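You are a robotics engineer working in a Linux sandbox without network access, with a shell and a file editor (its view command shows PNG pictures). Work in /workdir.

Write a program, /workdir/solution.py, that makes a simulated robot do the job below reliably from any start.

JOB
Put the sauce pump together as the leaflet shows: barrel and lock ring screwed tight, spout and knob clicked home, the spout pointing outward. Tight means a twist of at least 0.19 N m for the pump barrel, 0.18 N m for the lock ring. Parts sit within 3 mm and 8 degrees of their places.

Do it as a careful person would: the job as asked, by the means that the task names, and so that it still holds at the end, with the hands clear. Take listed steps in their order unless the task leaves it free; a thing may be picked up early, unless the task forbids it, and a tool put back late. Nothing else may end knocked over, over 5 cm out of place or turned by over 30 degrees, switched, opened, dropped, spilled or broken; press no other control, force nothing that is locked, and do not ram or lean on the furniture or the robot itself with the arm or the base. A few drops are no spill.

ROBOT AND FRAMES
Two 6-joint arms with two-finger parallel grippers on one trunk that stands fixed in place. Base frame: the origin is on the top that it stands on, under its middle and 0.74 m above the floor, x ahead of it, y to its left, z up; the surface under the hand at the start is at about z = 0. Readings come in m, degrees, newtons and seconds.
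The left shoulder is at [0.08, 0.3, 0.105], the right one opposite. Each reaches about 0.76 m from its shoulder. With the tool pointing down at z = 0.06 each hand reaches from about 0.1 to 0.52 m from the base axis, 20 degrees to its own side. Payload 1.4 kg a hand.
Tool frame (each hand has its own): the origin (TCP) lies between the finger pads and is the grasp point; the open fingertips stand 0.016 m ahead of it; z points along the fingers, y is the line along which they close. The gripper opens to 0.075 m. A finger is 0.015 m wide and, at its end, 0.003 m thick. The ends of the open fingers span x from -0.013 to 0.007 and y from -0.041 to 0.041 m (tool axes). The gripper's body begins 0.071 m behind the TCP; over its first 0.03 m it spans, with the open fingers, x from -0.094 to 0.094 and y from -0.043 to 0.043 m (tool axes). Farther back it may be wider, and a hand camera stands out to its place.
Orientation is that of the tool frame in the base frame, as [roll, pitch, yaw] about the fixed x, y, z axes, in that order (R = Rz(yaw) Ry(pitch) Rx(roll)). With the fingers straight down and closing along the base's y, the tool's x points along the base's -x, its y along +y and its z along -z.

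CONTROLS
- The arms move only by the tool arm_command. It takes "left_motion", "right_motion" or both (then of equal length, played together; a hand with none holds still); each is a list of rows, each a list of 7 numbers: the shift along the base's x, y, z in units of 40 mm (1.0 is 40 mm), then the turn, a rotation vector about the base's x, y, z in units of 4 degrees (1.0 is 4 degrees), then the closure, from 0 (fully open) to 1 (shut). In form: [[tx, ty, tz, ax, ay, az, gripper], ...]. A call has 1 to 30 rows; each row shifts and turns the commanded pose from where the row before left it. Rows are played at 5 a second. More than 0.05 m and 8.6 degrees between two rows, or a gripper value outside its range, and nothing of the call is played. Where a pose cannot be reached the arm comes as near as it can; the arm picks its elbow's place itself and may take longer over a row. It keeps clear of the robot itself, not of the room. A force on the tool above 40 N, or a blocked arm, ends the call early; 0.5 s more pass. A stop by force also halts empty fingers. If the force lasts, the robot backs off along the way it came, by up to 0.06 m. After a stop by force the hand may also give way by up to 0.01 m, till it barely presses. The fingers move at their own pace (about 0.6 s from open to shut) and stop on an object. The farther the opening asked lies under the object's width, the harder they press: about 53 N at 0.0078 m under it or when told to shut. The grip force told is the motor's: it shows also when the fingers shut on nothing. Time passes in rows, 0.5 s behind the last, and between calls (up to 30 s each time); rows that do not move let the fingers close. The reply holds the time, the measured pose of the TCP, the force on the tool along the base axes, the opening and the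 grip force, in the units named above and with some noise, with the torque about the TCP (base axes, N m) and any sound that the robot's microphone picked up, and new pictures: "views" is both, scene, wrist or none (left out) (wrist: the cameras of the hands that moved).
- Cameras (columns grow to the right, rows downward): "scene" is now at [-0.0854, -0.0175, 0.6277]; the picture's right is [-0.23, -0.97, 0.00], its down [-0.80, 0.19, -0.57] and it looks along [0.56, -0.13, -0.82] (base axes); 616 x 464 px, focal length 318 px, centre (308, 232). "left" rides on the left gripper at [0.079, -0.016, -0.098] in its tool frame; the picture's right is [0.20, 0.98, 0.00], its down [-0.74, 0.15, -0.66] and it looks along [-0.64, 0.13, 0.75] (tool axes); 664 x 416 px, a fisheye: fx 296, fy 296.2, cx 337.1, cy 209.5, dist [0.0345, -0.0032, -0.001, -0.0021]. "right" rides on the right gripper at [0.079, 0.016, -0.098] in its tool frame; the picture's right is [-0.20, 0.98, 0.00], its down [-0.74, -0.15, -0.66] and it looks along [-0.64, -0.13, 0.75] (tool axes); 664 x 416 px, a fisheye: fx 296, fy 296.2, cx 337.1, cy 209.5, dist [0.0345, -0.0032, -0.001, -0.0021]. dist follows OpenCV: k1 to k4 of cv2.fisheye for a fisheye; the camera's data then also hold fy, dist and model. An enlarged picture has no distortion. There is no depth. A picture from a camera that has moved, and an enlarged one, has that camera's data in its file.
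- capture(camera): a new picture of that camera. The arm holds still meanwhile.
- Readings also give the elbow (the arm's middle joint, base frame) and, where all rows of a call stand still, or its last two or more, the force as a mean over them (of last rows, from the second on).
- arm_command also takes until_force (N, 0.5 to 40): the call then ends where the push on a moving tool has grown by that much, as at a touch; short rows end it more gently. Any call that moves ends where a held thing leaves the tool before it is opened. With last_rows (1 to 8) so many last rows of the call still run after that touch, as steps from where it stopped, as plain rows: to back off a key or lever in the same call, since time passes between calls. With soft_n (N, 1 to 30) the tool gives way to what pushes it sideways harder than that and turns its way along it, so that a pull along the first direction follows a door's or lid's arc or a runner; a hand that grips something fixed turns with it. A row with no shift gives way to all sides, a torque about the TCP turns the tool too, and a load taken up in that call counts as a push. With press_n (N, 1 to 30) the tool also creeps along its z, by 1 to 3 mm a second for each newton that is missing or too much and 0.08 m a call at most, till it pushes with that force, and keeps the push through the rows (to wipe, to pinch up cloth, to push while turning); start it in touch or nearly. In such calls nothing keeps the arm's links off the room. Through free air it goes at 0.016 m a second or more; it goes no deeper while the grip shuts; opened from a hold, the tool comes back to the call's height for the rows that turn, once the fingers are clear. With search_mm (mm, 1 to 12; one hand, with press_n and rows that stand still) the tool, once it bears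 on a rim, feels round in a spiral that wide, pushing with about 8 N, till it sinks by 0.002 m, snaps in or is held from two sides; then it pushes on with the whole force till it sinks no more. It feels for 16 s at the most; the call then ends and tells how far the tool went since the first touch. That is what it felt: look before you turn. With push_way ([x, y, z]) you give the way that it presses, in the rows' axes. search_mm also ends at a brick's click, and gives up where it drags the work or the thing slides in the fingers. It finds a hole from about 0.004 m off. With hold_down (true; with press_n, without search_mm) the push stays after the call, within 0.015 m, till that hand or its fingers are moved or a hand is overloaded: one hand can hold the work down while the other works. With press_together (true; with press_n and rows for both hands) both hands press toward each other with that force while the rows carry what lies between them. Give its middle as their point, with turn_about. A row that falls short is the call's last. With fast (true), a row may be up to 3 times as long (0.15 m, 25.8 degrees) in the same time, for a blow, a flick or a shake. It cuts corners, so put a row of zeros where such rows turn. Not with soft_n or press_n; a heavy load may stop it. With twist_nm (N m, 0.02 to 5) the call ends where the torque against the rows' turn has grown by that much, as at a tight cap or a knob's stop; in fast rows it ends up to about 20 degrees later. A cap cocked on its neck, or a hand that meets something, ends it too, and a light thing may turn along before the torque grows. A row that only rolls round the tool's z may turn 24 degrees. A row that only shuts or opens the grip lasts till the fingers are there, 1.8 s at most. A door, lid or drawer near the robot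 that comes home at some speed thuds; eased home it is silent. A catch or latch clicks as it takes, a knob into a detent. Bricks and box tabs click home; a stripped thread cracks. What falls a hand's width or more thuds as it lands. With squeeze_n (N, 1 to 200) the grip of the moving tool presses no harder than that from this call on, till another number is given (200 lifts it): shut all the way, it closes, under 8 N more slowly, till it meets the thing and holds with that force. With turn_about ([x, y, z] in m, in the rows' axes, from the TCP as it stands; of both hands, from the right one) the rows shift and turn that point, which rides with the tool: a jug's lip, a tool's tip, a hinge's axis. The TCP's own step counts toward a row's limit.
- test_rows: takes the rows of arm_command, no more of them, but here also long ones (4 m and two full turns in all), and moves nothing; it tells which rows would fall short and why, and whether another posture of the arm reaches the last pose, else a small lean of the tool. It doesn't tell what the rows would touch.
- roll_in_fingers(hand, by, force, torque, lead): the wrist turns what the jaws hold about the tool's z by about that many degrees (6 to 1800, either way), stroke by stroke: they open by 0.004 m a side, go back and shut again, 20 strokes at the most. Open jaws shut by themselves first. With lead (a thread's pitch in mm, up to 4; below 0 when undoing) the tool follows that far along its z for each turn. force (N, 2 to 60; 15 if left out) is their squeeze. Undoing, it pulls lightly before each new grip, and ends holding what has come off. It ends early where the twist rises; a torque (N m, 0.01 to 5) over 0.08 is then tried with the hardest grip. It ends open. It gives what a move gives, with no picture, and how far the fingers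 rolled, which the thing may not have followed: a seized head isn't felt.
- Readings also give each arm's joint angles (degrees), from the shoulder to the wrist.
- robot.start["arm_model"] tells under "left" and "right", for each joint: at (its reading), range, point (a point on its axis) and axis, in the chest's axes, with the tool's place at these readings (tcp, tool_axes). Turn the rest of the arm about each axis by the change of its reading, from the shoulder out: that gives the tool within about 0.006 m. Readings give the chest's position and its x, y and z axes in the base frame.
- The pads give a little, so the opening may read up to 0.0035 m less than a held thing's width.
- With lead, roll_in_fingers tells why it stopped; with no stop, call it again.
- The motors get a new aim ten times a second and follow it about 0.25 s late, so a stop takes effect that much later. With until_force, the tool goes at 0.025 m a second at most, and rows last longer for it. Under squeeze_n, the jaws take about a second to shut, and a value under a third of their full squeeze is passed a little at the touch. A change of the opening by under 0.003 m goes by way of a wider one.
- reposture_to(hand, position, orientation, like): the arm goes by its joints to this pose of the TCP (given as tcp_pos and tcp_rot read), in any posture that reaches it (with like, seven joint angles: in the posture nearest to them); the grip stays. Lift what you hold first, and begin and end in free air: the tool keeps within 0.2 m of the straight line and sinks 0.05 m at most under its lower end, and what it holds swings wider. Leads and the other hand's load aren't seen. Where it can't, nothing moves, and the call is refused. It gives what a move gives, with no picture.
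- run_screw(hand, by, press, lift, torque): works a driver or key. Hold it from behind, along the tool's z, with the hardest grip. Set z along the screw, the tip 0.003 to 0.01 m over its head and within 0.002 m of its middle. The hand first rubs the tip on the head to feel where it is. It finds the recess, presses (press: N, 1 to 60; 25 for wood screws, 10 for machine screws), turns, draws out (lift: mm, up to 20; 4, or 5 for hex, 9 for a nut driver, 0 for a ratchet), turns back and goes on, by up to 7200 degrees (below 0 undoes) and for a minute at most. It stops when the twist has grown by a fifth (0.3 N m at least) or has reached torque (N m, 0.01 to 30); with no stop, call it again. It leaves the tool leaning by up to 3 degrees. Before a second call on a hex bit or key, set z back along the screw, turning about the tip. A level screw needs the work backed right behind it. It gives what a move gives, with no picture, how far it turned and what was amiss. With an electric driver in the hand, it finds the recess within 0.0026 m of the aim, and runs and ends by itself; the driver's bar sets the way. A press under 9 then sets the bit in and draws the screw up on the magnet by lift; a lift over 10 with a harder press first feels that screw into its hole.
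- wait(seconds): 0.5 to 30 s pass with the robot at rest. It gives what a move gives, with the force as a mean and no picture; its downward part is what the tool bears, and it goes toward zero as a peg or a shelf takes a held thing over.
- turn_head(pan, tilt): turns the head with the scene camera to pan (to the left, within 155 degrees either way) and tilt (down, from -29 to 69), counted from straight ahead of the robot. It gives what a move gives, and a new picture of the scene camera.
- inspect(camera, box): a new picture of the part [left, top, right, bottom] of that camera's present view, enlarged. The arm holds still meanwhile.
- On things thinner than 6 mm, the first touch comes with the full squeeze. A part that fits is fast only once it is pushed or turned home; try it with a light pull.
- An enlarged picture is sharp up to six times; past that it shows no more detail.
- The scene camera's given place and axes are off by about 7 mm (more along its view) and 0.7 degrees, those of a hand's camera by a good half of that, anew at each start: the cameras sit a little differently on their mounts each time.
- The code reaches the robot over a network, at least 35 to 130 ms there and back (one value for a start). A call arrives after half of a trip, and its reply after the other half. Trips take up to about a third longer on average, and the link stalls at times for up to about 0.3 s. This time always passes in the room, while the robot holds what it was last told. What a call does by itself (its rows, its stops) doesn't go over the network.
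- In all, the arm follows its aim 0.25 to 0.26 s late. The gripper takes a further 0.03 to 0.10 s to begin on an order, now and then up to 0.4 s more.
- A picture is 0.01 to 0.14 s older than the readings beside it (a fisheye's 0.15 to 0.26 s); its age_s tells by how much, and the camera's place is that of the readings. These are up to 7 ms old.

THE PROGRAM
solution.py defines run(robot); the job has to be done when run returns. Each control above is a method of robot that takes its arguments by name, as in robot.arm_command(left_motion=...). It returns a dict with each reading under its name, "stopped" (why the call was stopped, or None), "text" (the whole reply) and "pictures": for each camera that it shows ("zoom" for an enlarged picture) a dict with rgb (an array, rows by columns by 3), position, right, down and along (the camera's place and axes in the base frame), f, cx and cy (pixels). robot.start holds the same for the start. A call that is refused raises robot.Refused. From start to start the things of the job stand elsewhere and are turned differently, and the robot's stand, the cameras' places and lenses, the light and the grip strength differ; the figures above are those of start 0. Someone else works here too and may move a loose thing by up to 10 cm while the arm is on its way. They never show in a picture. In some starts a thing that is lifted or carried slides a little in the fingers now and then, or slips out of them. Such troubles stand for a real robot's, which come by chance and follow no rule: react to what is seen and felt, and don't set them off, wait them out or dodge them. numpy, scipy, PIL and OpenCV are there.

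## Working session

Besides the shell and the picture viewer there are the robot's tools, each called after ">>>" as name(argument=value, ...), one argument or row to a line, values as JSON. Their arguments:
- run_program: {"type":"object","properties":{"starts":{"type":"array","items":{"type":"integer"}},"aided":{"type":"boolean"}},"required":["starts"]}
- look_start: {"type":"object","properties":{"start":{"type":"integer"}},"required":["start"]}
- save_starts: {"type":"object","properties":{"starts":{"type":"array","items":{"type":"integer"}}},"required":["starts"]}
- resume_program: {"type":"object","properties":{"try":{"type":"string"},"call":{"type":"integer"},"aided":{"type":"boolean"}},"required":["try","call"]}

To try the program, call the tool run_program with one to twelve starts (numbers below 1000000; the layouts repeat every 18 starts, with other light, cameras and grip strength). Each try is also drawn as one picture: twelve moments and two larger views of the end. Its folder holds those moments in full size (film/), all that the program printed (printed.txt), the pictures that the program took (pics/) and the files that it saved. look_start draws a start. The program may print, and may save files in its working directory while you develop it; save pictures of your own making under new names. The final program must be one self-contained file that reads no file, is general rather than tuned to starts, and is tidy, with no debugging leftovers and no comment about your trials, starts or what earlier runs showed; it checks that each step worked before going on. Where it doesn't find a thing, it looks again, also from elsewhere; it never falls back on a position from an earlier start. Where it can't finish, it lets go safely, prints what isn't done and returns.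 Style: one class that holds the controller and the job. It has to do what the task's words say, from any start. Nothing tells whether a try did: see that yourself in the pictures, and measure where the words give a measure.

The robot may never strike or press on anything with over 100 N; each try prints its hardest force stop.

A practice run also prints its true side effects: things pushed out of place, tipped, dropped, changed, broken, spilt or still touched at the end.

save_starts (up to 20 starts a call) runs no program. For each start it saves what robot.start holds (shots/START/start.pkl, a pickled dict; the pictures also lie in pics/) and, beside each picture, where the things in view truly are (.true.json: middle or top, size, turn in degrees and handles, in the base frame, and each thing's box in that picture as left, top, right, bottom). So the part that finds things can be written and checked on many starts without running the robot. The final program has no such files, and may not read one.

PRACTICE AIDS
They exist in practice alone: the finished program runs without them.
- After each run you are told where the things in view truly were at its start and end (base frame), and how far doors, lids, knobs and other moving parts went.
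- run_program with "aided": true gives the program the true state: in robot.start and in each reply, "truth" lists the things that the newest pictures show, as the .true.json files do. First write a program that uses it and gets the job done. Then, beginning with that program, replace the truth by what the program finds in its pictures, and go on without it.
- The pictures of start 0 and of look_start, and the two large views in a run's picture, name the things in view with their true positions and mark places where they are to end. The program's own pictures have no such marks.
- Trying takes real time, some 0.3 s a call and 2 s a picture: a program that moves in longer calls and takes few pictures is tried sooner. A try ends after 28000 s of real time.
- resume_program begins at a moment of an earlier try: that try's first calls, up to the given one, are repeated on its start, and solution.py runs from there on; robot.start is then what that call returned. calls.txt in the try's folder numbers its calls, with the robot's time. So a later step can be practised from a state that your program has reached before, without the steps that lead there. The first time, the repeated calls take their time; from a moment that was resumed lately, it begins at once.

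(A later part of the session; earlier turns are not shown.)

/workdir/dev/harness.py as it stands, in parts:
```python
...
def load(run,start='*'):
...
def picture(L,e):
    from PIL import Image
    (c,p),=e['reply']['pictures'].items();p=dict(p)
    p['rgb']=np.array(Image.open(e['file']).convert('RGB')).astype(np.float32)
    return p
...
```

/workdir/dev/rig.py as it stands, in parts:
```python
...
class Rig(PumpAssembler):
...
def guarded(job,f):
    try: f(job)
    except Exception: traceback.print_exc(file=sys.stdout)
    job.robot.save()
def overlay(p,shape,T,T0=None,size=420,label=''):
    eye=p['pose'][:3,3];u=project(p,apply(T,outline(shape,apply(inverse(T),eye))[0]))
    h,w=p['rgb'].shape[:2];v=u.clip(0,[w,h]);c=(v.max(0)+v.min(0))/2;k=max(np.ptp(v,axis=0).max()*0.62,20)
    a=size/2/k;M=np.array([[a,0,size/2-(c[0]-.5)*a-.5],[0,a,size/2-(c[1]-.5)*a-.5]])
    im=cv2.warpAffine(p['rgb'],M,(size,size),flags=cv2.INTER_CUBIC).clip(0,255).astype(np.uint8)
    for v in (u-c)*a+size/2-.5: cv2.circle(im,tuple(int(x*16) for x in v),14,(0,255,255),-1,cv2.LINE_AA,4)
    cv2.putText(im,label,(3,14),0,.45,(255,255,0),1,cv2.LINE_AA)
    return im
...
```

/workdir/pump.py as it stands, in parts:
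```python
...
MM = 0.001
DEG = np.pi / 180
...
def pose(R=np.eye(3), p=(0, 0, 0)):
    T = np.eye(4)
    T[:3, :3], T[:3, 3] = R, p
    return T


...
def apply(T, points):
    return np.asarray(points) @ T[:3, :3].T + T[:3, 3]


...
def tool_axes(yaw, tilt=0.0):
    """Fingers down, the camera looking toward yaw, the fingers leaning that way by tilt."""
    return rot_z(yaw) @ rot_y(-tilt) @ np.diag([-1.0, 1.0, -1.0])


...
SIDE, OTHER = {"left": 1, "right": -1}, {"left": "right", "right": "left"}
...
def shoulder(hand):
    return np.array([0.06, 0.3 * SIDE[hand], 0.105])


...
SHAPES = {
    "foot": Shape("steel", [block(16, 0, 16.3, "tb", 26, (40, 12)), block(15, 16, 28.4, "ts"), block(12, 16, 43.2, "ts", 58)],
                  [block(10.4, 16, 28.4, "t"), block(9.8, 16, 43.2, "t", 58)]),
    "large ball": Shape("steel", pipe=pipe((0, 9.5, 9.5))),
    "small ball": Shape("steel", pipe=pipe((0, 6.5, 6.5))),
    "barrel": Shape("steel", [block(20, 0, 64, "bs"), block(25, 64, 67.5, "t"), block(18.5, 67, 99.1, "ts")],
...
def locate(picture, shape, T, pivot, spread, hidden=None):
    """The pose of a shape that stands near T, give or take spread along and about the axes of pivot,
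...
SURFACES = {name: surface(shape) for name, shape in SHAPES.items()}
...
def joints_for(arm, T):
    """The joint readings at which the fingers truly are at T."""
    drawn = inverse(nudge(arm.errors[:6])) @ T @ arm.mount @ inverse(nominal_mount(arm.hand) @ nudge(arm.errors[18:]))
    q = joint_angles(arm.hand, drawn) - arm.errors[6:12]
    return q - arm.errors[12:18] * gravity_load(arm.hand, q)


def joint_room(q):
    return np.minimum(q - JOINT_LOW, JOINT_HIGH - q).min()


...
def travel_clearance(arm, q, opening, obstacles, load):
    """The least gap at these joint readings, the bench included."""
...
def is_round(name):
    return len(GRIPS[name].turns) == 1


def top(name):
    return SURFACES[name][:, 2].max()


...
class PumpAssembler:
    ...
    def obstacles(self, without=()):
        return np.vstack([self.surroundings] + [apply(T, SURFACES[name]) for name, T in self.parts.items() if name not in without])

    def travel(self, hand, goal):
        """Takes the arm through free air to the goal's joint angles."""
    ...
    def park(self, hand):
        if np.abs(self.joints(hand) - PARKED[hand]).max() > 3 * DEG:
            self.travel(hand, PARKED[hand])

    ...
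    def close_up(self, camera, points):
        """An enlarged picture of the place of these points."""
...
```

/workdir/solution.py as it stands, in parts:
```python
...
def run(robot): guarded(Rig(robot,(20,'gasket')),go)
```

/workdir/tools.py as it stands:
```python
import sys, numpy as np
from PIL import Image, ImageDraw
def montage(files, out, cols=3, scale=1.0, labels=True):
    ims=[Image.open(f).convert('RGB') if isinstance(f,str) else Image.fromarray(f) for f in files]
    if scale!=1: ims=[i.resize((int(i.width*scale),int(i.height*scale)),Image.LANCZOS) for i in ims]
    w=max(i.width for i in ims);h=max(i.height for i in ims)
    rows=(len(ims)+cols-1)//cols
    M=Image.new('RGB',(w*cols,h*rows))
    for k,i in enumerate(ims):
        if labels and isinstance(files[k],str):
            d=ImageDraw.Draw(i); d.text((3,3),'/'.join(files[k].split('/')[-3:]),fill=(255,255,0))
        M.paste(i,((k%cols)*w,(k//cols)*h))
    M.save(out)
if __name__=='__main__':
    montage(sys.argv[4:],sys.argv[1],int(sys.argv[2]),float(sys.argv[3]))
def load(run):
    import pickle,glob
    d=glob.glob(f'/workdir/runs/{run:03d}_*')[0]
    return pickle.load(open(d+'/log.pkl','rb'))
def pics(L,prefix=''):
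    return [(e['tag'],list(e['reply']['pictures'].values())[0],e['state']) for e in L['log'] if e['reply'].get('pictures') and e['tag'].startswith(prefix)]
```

```bash
cd /workdir; head -20 runs/021_start0/printed.txt | cut -c1-190;  rm -f tmp/a.png; python3 tools.py tmp/a.png 4 1 runs/021_start0/fit_*.jpg
```

```text
resumed at 421 drift 0.023670445707675222
  [422] fit foot 0.58 at [159.07  -8.47   0.  ] d [1.29 0.8  0.  ] w [-0.   0.  -1.5]
lid right tilt 150.0 merit [2.43 0.9 ]
  [427] fit lid 0.43 at [423.08  58.37  -0.  ] d [-2.43  2.73  0.  ] w [ 0.   -0.    0.25]
  [443] fit lid 0.82 at [423.04  55.78  22.43] d [ 1.32 -1.   -0.77] w [-0.23 -0.1  -0.2 ]
  [448] fit lid 0.81 at [159.15  -8.44 177.89] d [-0.05  0.07  0.15] w [-0.02 -0.14  0.27]
  [451] fit barrel 0.87 at [158.79  -9.97  15.62] d [ 1.   -0.7  -2.38] w [0. 0. 0.]
above p [166.51 -17.6  141.73] F [1.1, 1.6, 0.8] M [0.0, 0.0, 0.01] w 49.0 g 31.2 
stays 25.676522480290842
in p [165.83 -18.35 139.59] F [0.2, 0.9, 1.3] M [-0.05, 0.01, -0.02] w 49.0 g 30.9 stopped in row 5 (right hand): the force on the tool changed by as much as was asked; the commanded pose no
    T: valve foot [163.  16.  22.] y78.0 t0 z[ 0. 44.] | lid gasket [158. -10.  90.] y155.0 t0 z[86. 94.] | pump lid [158.  17. 110.] y78.0 t35 z[ 63. 158.]
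  [464] fit lid 0.34 at [162.29  -7.39  91.35] d [ 3.21  1.08 -2.65] w [ 0.85 -0.23  8.62]
## checkpoint lid call 465 clock 830.6 cpu 5
spout right tilt 160.0 merit [2.83 2.83]
  [469] fit spout 0.72 at [ 373.85 -132.09    4.01] d [-0.7   0.08  0.03] w [0.02 0.   0.6 ]
  [480] fit spout 0.60 at [ 375.07 -133.15   62.88] d [ 0.22 -0.6   0.19] w [-0.29 -0.13 -0.07]
  [484] fit spout 0.88 at [171.67  48.42 108.98] d [ 0.22  0.33 -0.08] w [ 0.06 -0.05 -0.03]
  [485] fit lid 0.04 at [163.71  -8.49  91.37] d [ 1.43 -1.09  0.02] w [-0.08 -0.13  4.38]
above p [161.84  46.48 202.72] F [0.1, 0.6, -2.0] M [-0.04, 0.02, 0.03] w 16.8 g 45.1 
stays 1.1567848170841444
```

View /workdir/tmp/a.png

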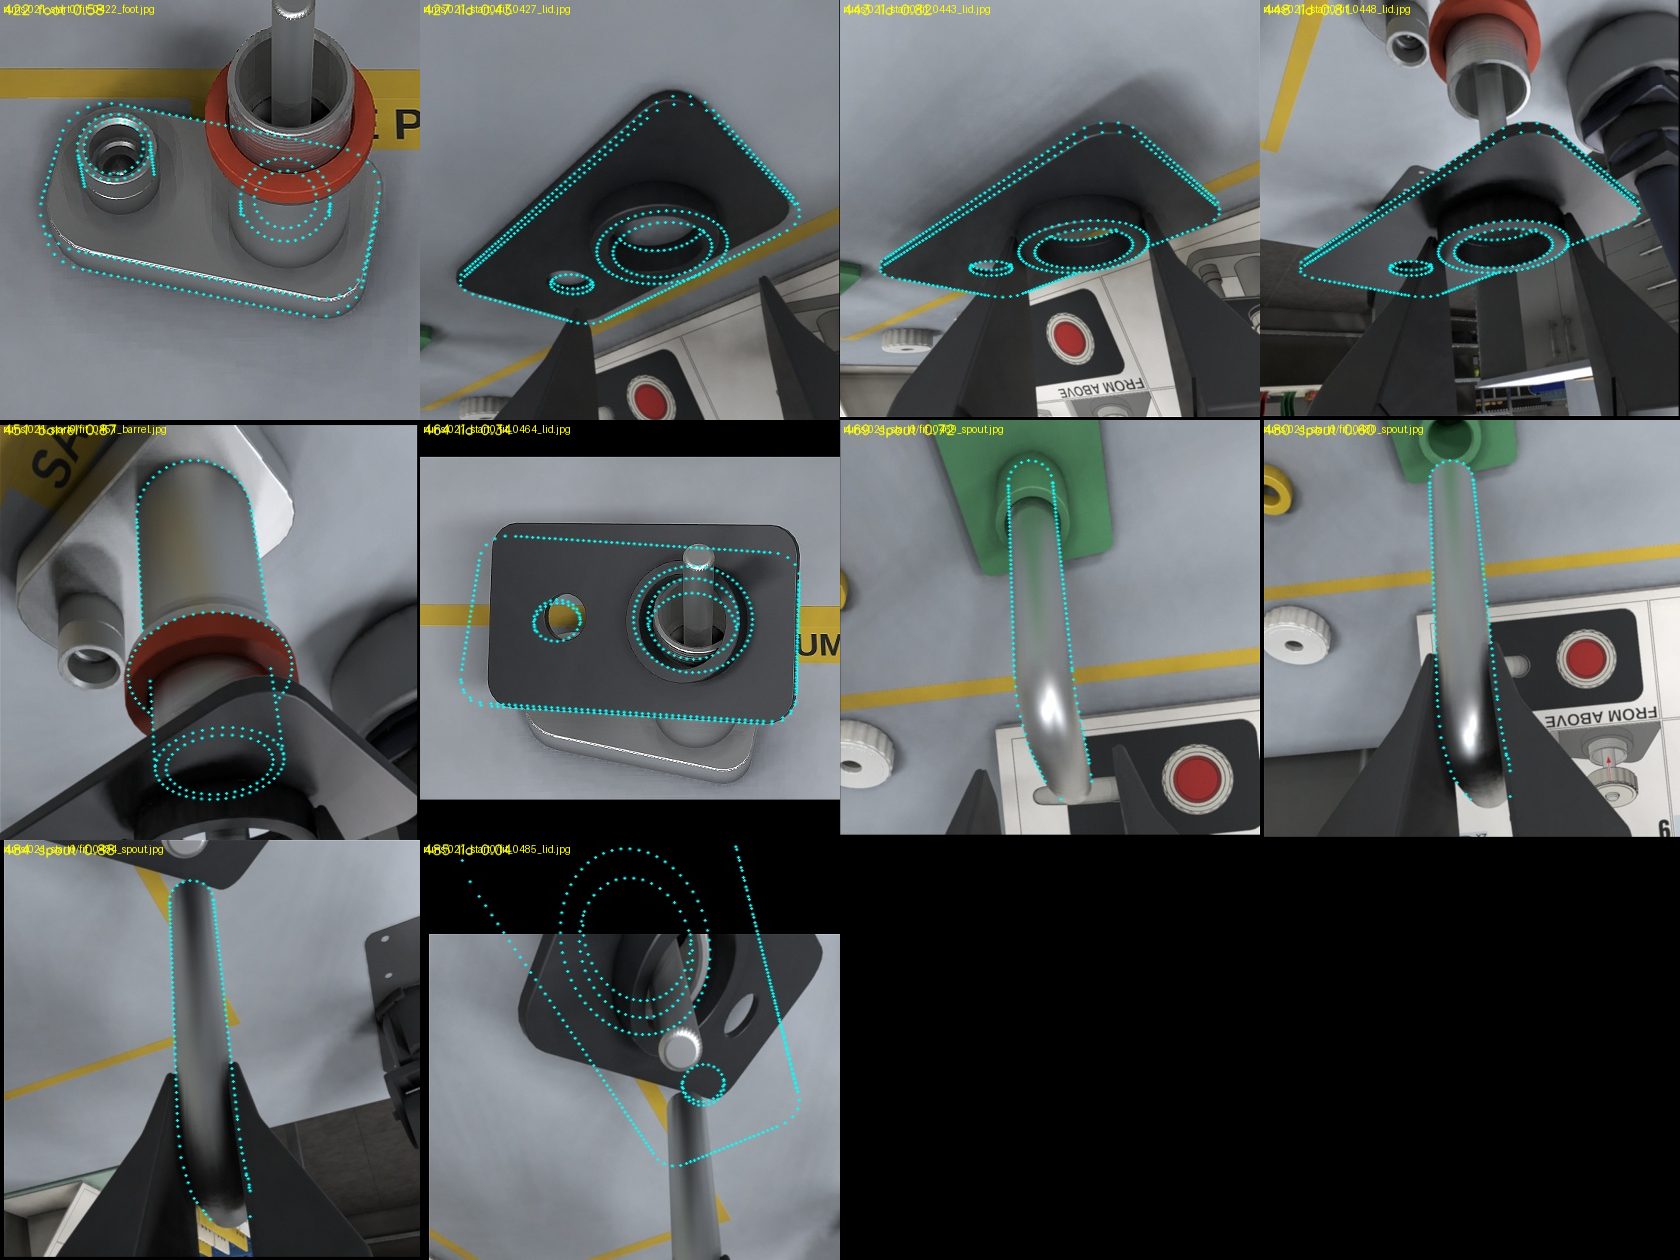

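```bash
cd /workdir; cat > dev/pp.py <<'EOF'
"""python3 dev/pp.py run[:start] cols scale filter... : montage of logged pictures (filter: scene|left|right|call numbers a-b)"""
import sys;sys.path[:0]=['/workdir','/workdir/dev']
from harness import *
import tools,os
from PIL import Image,ImageDraw
r=sys.argv[1].split(':');L=load(int(r[0]),r[1] if len(r)>1 else '*');fs=[]
cams=[a for a in sys.argv[4:] if a.isalpha()];rs=[[int(x) for x in a.split('-')] for a in sys.argv[4:] if not a.isalpha()]
for e in L['log']:
    if 'file' in e and (not cams or e['args'].get('camera') in cams) and (not rs or any(a[0]<=e['n']<=a[-1] for a in rs)):
        im=Image.open(e['file']).convert('RGB');k=float(sys.argv[3])/max(im.size);im=im.resize((int(im.width*k),int(im.height*k)),Image.LANCZOS)
        ImageDraw.Draw(im).text((3,3),f"{e['n']} {e['args'].get('camera')}",fill=(255,255,0));fs.append(np.array(im))
if os.path.exists('/workdir/tmp/a.png'): os.remove('/workdir/tmp/a.png')
print(len(fs));tools.montage(fs[:24],'/workdir/tmp/a.png',int(sys.argv[2]))
EOF
python3 dev/pp.py 20 4 440 scene 335-421
```

```text
6
```

View /workdir/tmp/a.png

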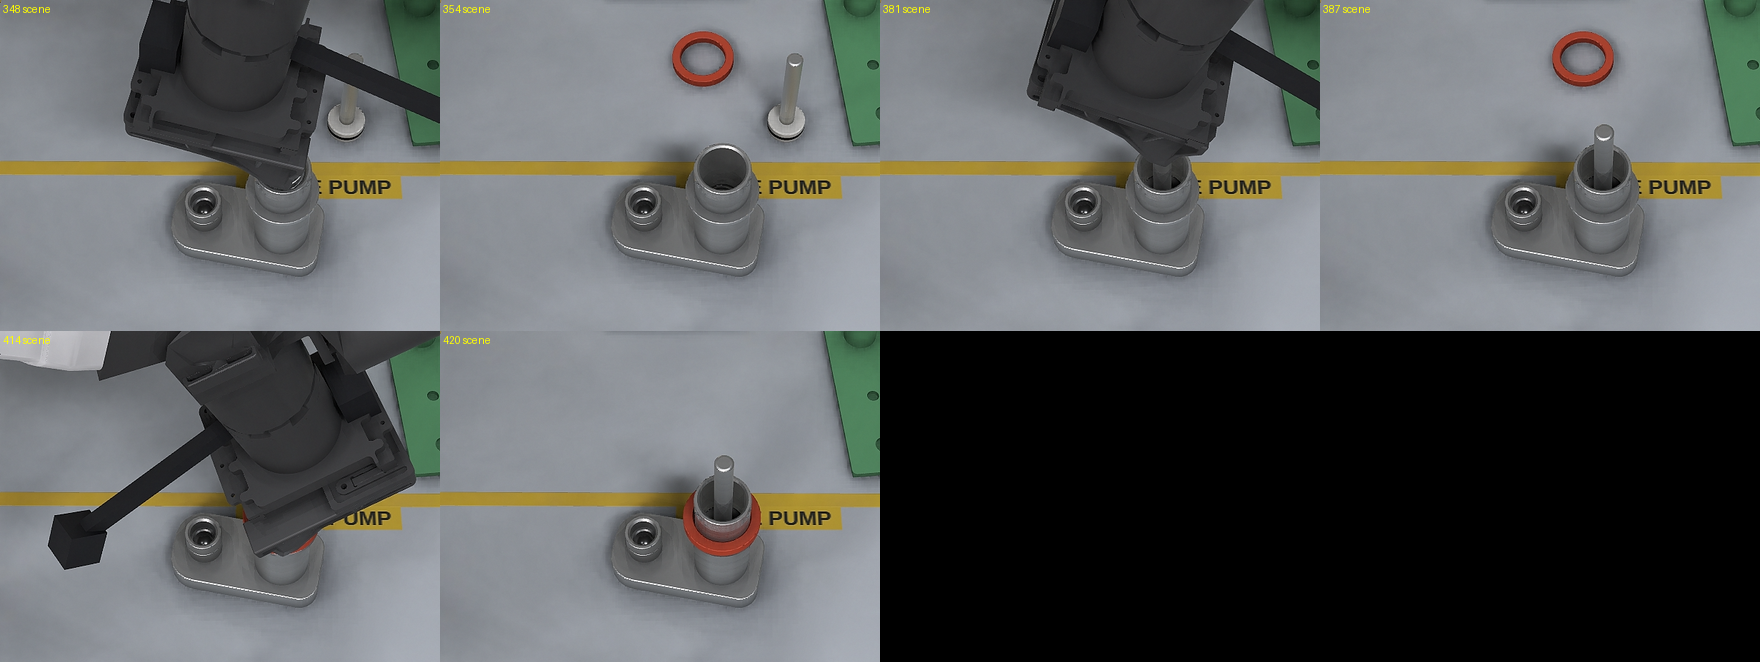

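```bash
cd /workdir; ls dev
cat > solution.py <<'EOF'
import sys; sys.path.insert(0,'/workdir/dev')
from rig import *
def go(j):
    j.robot.extra.update(parts=dict(j.parts),views=[])
    def keep(name,p): j.robot.extra['views'].append((j.robot.n,name,p['pose']))
    names=['foot','barrel','plunger','gasket','lid','ring','collar','knob','spout','spring']
    for name in names: keep(name,j.close_up('scene',apply(j.parts[name],SURFACES[name])))
    for h in SIDE:
        for name in names:
            P=j.parts[name];got=0;az=np.arctan2(*(P[:2,3]-shoulder(h)[:2])[::-1])
            for dy,tilt in ((-70,0),(0,15),(70,0),(0,0),(0,30)):
                if (name,dy,tilt)!=('foot',0,0) and (dy,tilt)==(0,0) and got>=3: continue
                for up in (.025,.04,.06):
                    T=pose(tool_axes(az+dy*DEG,tilt*DEG),apply(P,(.026*(name=='foot'),0,top(name)+up+.005)))
                    q=joints_for(j.arms[h],T)
                    if joint_room(q)>2*DEG and travel_clearance(j.arms[h],q,.075,j.obstacles(),None)>.011:
                        try: j.travel(h,q)
                        except Trouble: continue
                        keep(name,j.close_up(h,apply(P,SURFACES[name])));got+=1;break
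                if got>=4: break
            print(h,name,got)
        j.park(h)
def run(robot): guarded(Rig(robot,(13,'cal')),go)
EOF
```

```text
__pycache__
base.py
harness.py
pp.py
rig.py
study1.py
study2.py
study3.py
study4.py
t_arm.py
t_b2.py
t_ball.py
t_c.py
t_dims.py
t_dims2.py
t_dims3.py
t_find.py
t_finger.py
t_glint.py
t_low.py
t_scene.py
t_stand.py
t_wall.py
```

>>> resume_program(
  try="013_start0",
  call=96,
  aided=true,
)

```text
start 0: the program ran to its end; ended at 394 s after 112 calls; force stops 0; side effects: none; picture: runs/022_start0/film.png
truly, at the start (base frame, m): valve foot middle [0.172, 0.018, 0.022], turned -99.0 degrees; large ball middle [0.241, -0.008, 0.01], turned -103.0 degrees; small ball middle [0.322, -0.217, 0.007], turned 2.0 degrees; return spring middle [0.173, -0.191, 0.018], turned -171.0 degrees; plunger middle [0.254, -0.063, 0.05], turned -151.0 degrees; lid gasket middle [0.319, 0.005, 0.004], turned 174.0 degrees; pump lid middle [0.426, 0.031, 0.007], turned -89.0 degrees; portion collar middle [0.406, -0.236, 0.005], turned -87.0 degrees; portion collar middle [0.352, -0.323, 0.005], turned 129.0 degrees; pump barrel middle [0.283, 0.142, 0.05], turned 43.0 degrees; spout tube middle [0.403, -0.129, 0.068], turned 6.0 degrees; lock ring middle [0.521, -0.269, 0.009], turned 26.0 degrees; plunger knob middle [0.273, -0.35, 0.012], turned 17.0 degrees; jet strainer middle [0.391, -0.453, 0.016], turned 90.0 degrees; jet strainer middle [0.347, -0.453, 0.016], turned 90.0 degrees; jet strainer middle [0.303, -0.453, 0.016], turned 90.0 degrees
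truly, at the end (base frame, m): valve foot middle [0.172, 0.018, 0.022], turned -99.0 degrees; large ball middle [0.241, -0.008, 0.01], turned -103.0 degrees; return spring middle [0.173, -0.191, 0.018], turned -171.0 degrees; plunger middle [0.254, -0.063, 0.05], turned -151.0 degrees; lid gasket middle [0.319, 0.005, 0.004], turned 174.0 degrees; pump lid middle [0.426, 0.031, 0.007], turned -89.0 degrees; portion collar middle [0.406, -0.236, 0.005], turned -87.0 degrees; portion collar middle [0.352, -0.323, 0.005], turned 129.0 degrees; pump barrel middle [0.283, 0.142, 0.05], turned 43.0 degrees; spout tube middle [0.403, -0.129, 0.068], turned 6.0 degrees; lock ring middle [0.521, -0.269, 0.009], turned 26.0 degrees; plunger knob middle [0.273, -0.35, 0.012], turned 17.0 degrees; jet strainer middle [0.259, -0.497, 0.016], turned 90.0 degrees; jet strainer middle [0.259, -0.453, 0.016], turned 90.0 degrees; spray header middle [0.305, -0.72, 0.02], turned -90.0 degrees; jet strainer middle [0.303, -0.497, 0.016], turned 90.0 degrees
resumed at 96 drift 0.0006480740698407404
left foot 4
left barrel 4
left plunger 2
left gasket 4
left lid 3
left ring 0
left collar 0
left knob 0
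left spout 0
left spring 2
right foot 4
right barrel 1
right plunger 4
right gasket 3
right lid 2
right ring 3
right collar 4
right knob 3
right spout 2
right spring 2
```

```bash
cd /workdir; cat dev/t_dims3.py | head -70; cat > dev/t_views.py <<'EOF'
import sys;sys.path[:0]=['/workdir','/workdir/dev']
from rig import *
from harness import load,picture
L=load(22);E={e['n']:e for e in L['log']};parts=L['extra']['parts']
def views(name):
    out=[]
    for n,nm,P in L['extra']['views']:
        if nm==name: p=picture(L,E[n]);p['pose']=P;p['cam']=E[n]['args']['camera'];p['n']=n;out.append(p)
    return out
if __name__=='__main__':
    import tools
    ims=[]
    for a in sys.argv[2:]:
        name,ks=a.split(':');V=views(name)
        for k in ks:
            p=V[int(k)];T=parts[name]
            U,sc=locate(p,SHAPES[name],T,T,np.array([MM,MM,MM,1e-6,1e-6,DEG*(not is_round(name))]))
            print(name,k,p['cam'],(U-T)[:3,3]*1e3,round(sc,2))
            ims.append(overlay(p,SHAPES[name],U,size=int(sys.argv[1]),label=f'{name} {k} {sc:.2f}'))
    tools.montage(ims,'tmp/a.png',1800//int(sys.argv[1]))
EOF
rm -f tmp/a.png; python3 dev/t_views.py 880 foot:1256
```

```text
import sys;sys.path[:0]=['/workdir','/workdir/dev']
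from t_dims2 import *
import json
A=pickle.load(open('/workdir/tmp/arm7.pkl','rb'))
def views(s,p,pts):
    V=[p]
    for h in SIDE:
        for q in hp(LL[s],h,'tips '+h)[:1]:
            q['pose']=camera_pose(h,A[s,h],q['joints'],gravity_load(h,q['joints']));u=project(q,pts)
            if (u>20).all() and (u<640).all():V.append(q)
    return V
def opt(f,par,D,spread,steps=(1.5,1,0.5,0.3)):
    for st in steps:
        sh=f(**par);W=[]
        for V,T in D:
            for p in V: W.append((p,T@nudge(polish(p,sh,T,T,spread))))
        for k in par:
            c=par[k]+np.linspace(-1,1,7)*st
            sc=[np.mean(np.concatenate([strength(p,f(**{**par,k:v}),T) for p,T in W])) for v in c];par[k]=round(float(c[np.argmax(sc)]),2)
        print(par,max(sc),np.mean([(inverse(T0)@T)[:3,3] for (p,T),T0 in zip(W,[T for V,T in D for p in V])],0)*1e3,flush=True)
    return [draw(p,f(**par),T) for p,T in W]
if sys.argv[1]=='spout':
    f=lambda r=9,z1=104,x2=3,z2=114,r2=8.8,x3=12,z3=120,r3=8.5,x4=30,z4=120,r4=7.5,x5=46,z5=117,r5=7,x6=53,z6=111,r6=6.5,x7=56,z7=102,r7=6:Shape('steel',pipe=pipe((0,33,r),(0,z1,r),(x2,z2,r2),(x3,z3,r3),(x4,z4,r4),(x5,z5,r5),(x6,z6,r6),(x7,z7,r7)))
    D=[]
    for s,p,T,tr in data('spout'):
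        T=standing(*tr['centre'][:2],0.0685,tr['yaw']*DEG)@pose(rot_y(2*DEG))@standing(-.026,0,-.0645);D.append((views(s,p,apply(T,[[0,0,.1]])),T))
    sp=np.array([.4e-3,.4e-3,1e-6,.004,.004,.02])
else:
    f=lambda r=12.5,h=33.3,ri=10.3,H=4,R=4,x1=20:Shape('green',[block(r,H,h,'ts'),block(R,0,H,'tb',x1-85,(85-R,30-R))],[block(ri,6,h,'t')])
    D=[]
    for s,p,T,tr in data('spout'):
        T=standing(*tr['centre'][:2],0,tr['yaw']*DEG)@standing(-.028,0);D.append((views(s,p,apply(T,[[0,0,.03]])),T))
    sp=np.array([1e-3,1e-3,1e-6,1e-6,1e-6,.03])
par={k:v.default for k,v in inspect.signature(f).parameters.items()}
ims=opt(f,par,D,sp);montage(ims[:12],f'/workdir/tmp/dims_{sys.argv[1]}.png',4,0.9)
foot 1 left [ 1.03 -0.89 -0.59] 0.62
foot 2 left [ 1.7  -0.82 -1.11] 0.64
foot 5 right [ 0.06  1.22 -0.17] 0.54
foot 6 right [-0.7   0.3  -0.12] 0.51
```

View /workdir/tmp/a.png

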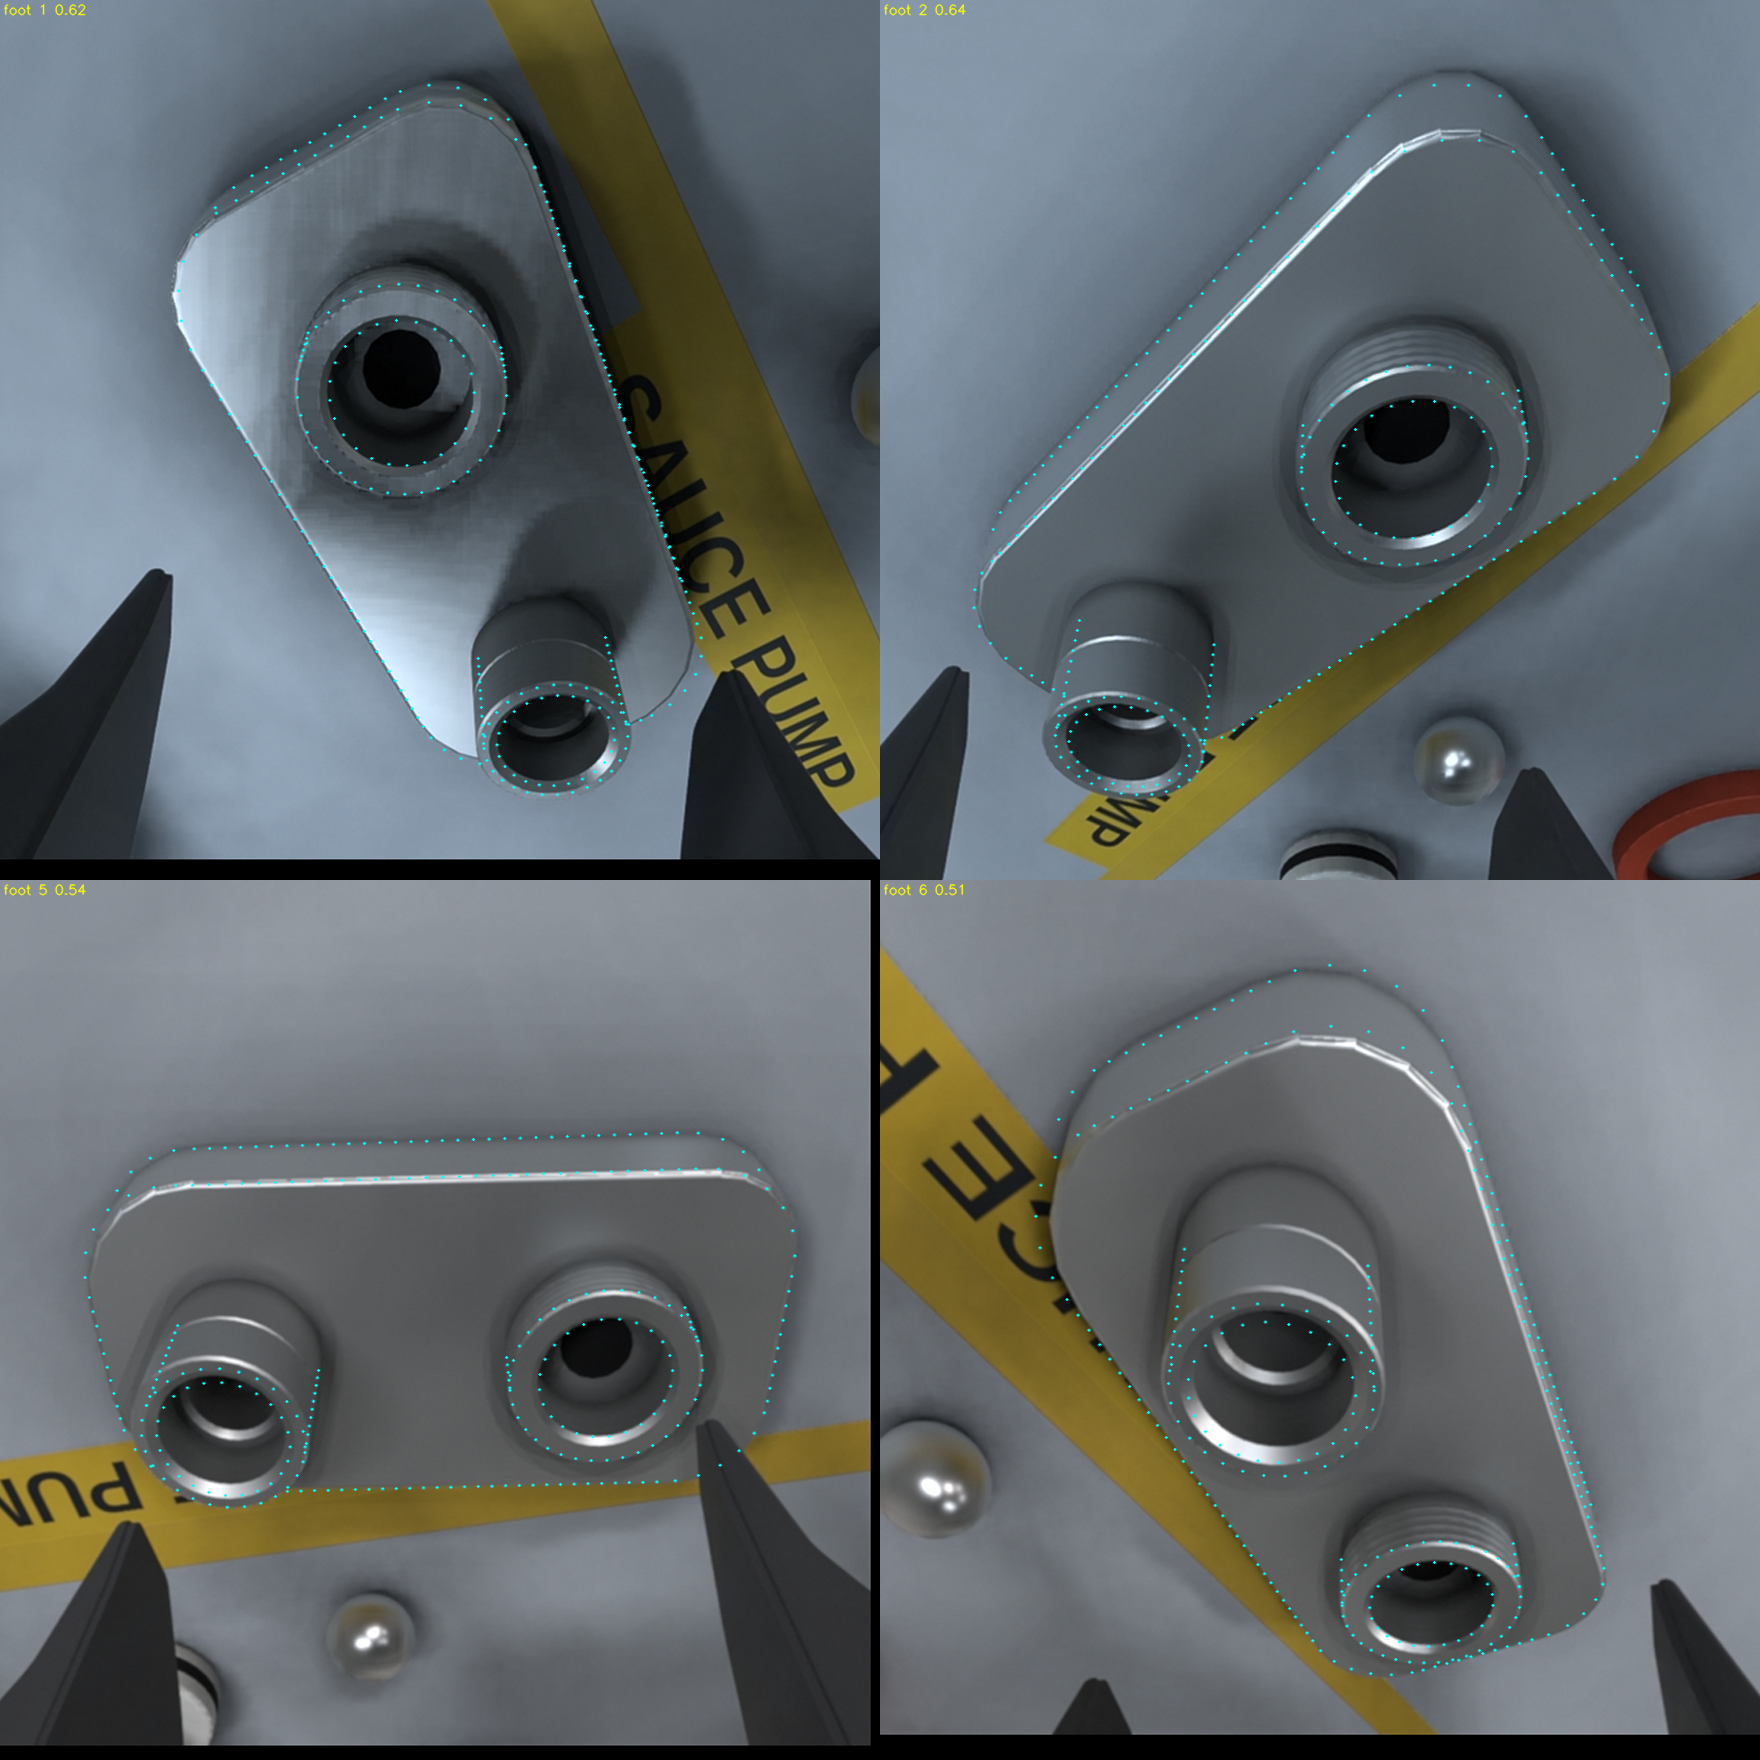

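```bash
cd /workdir; rm -f tmp/a.png; python3 dev/t_views.py 600 barrel:2 plunger:4 gasket:1 lid:1 ring:1 collar:2 knob:1 spout:1 spring:1
```

```text
barrel 2 left [ 1.11  0.44 -1.34] 0.63
plunger 4 right [-1.06  0.06  0.01] 0.75
gasket 1 left [-0.46 -1.   -0.35] 0.96
lid 1 left [ 0.28 -0.44 -0.18] 0.8
ring 1 right [-5.75 -2.3  -1.32] 0.17
collar 2 right [-0.65  1.31  0.13] 0.94
knob 1 right [2.05 0.95 0.03] 0.77
spout 1 right [-0.43  0.55  0.77] 0.63
spring 1 left [-1.8   1.01 -0.6 ] 0.48
```

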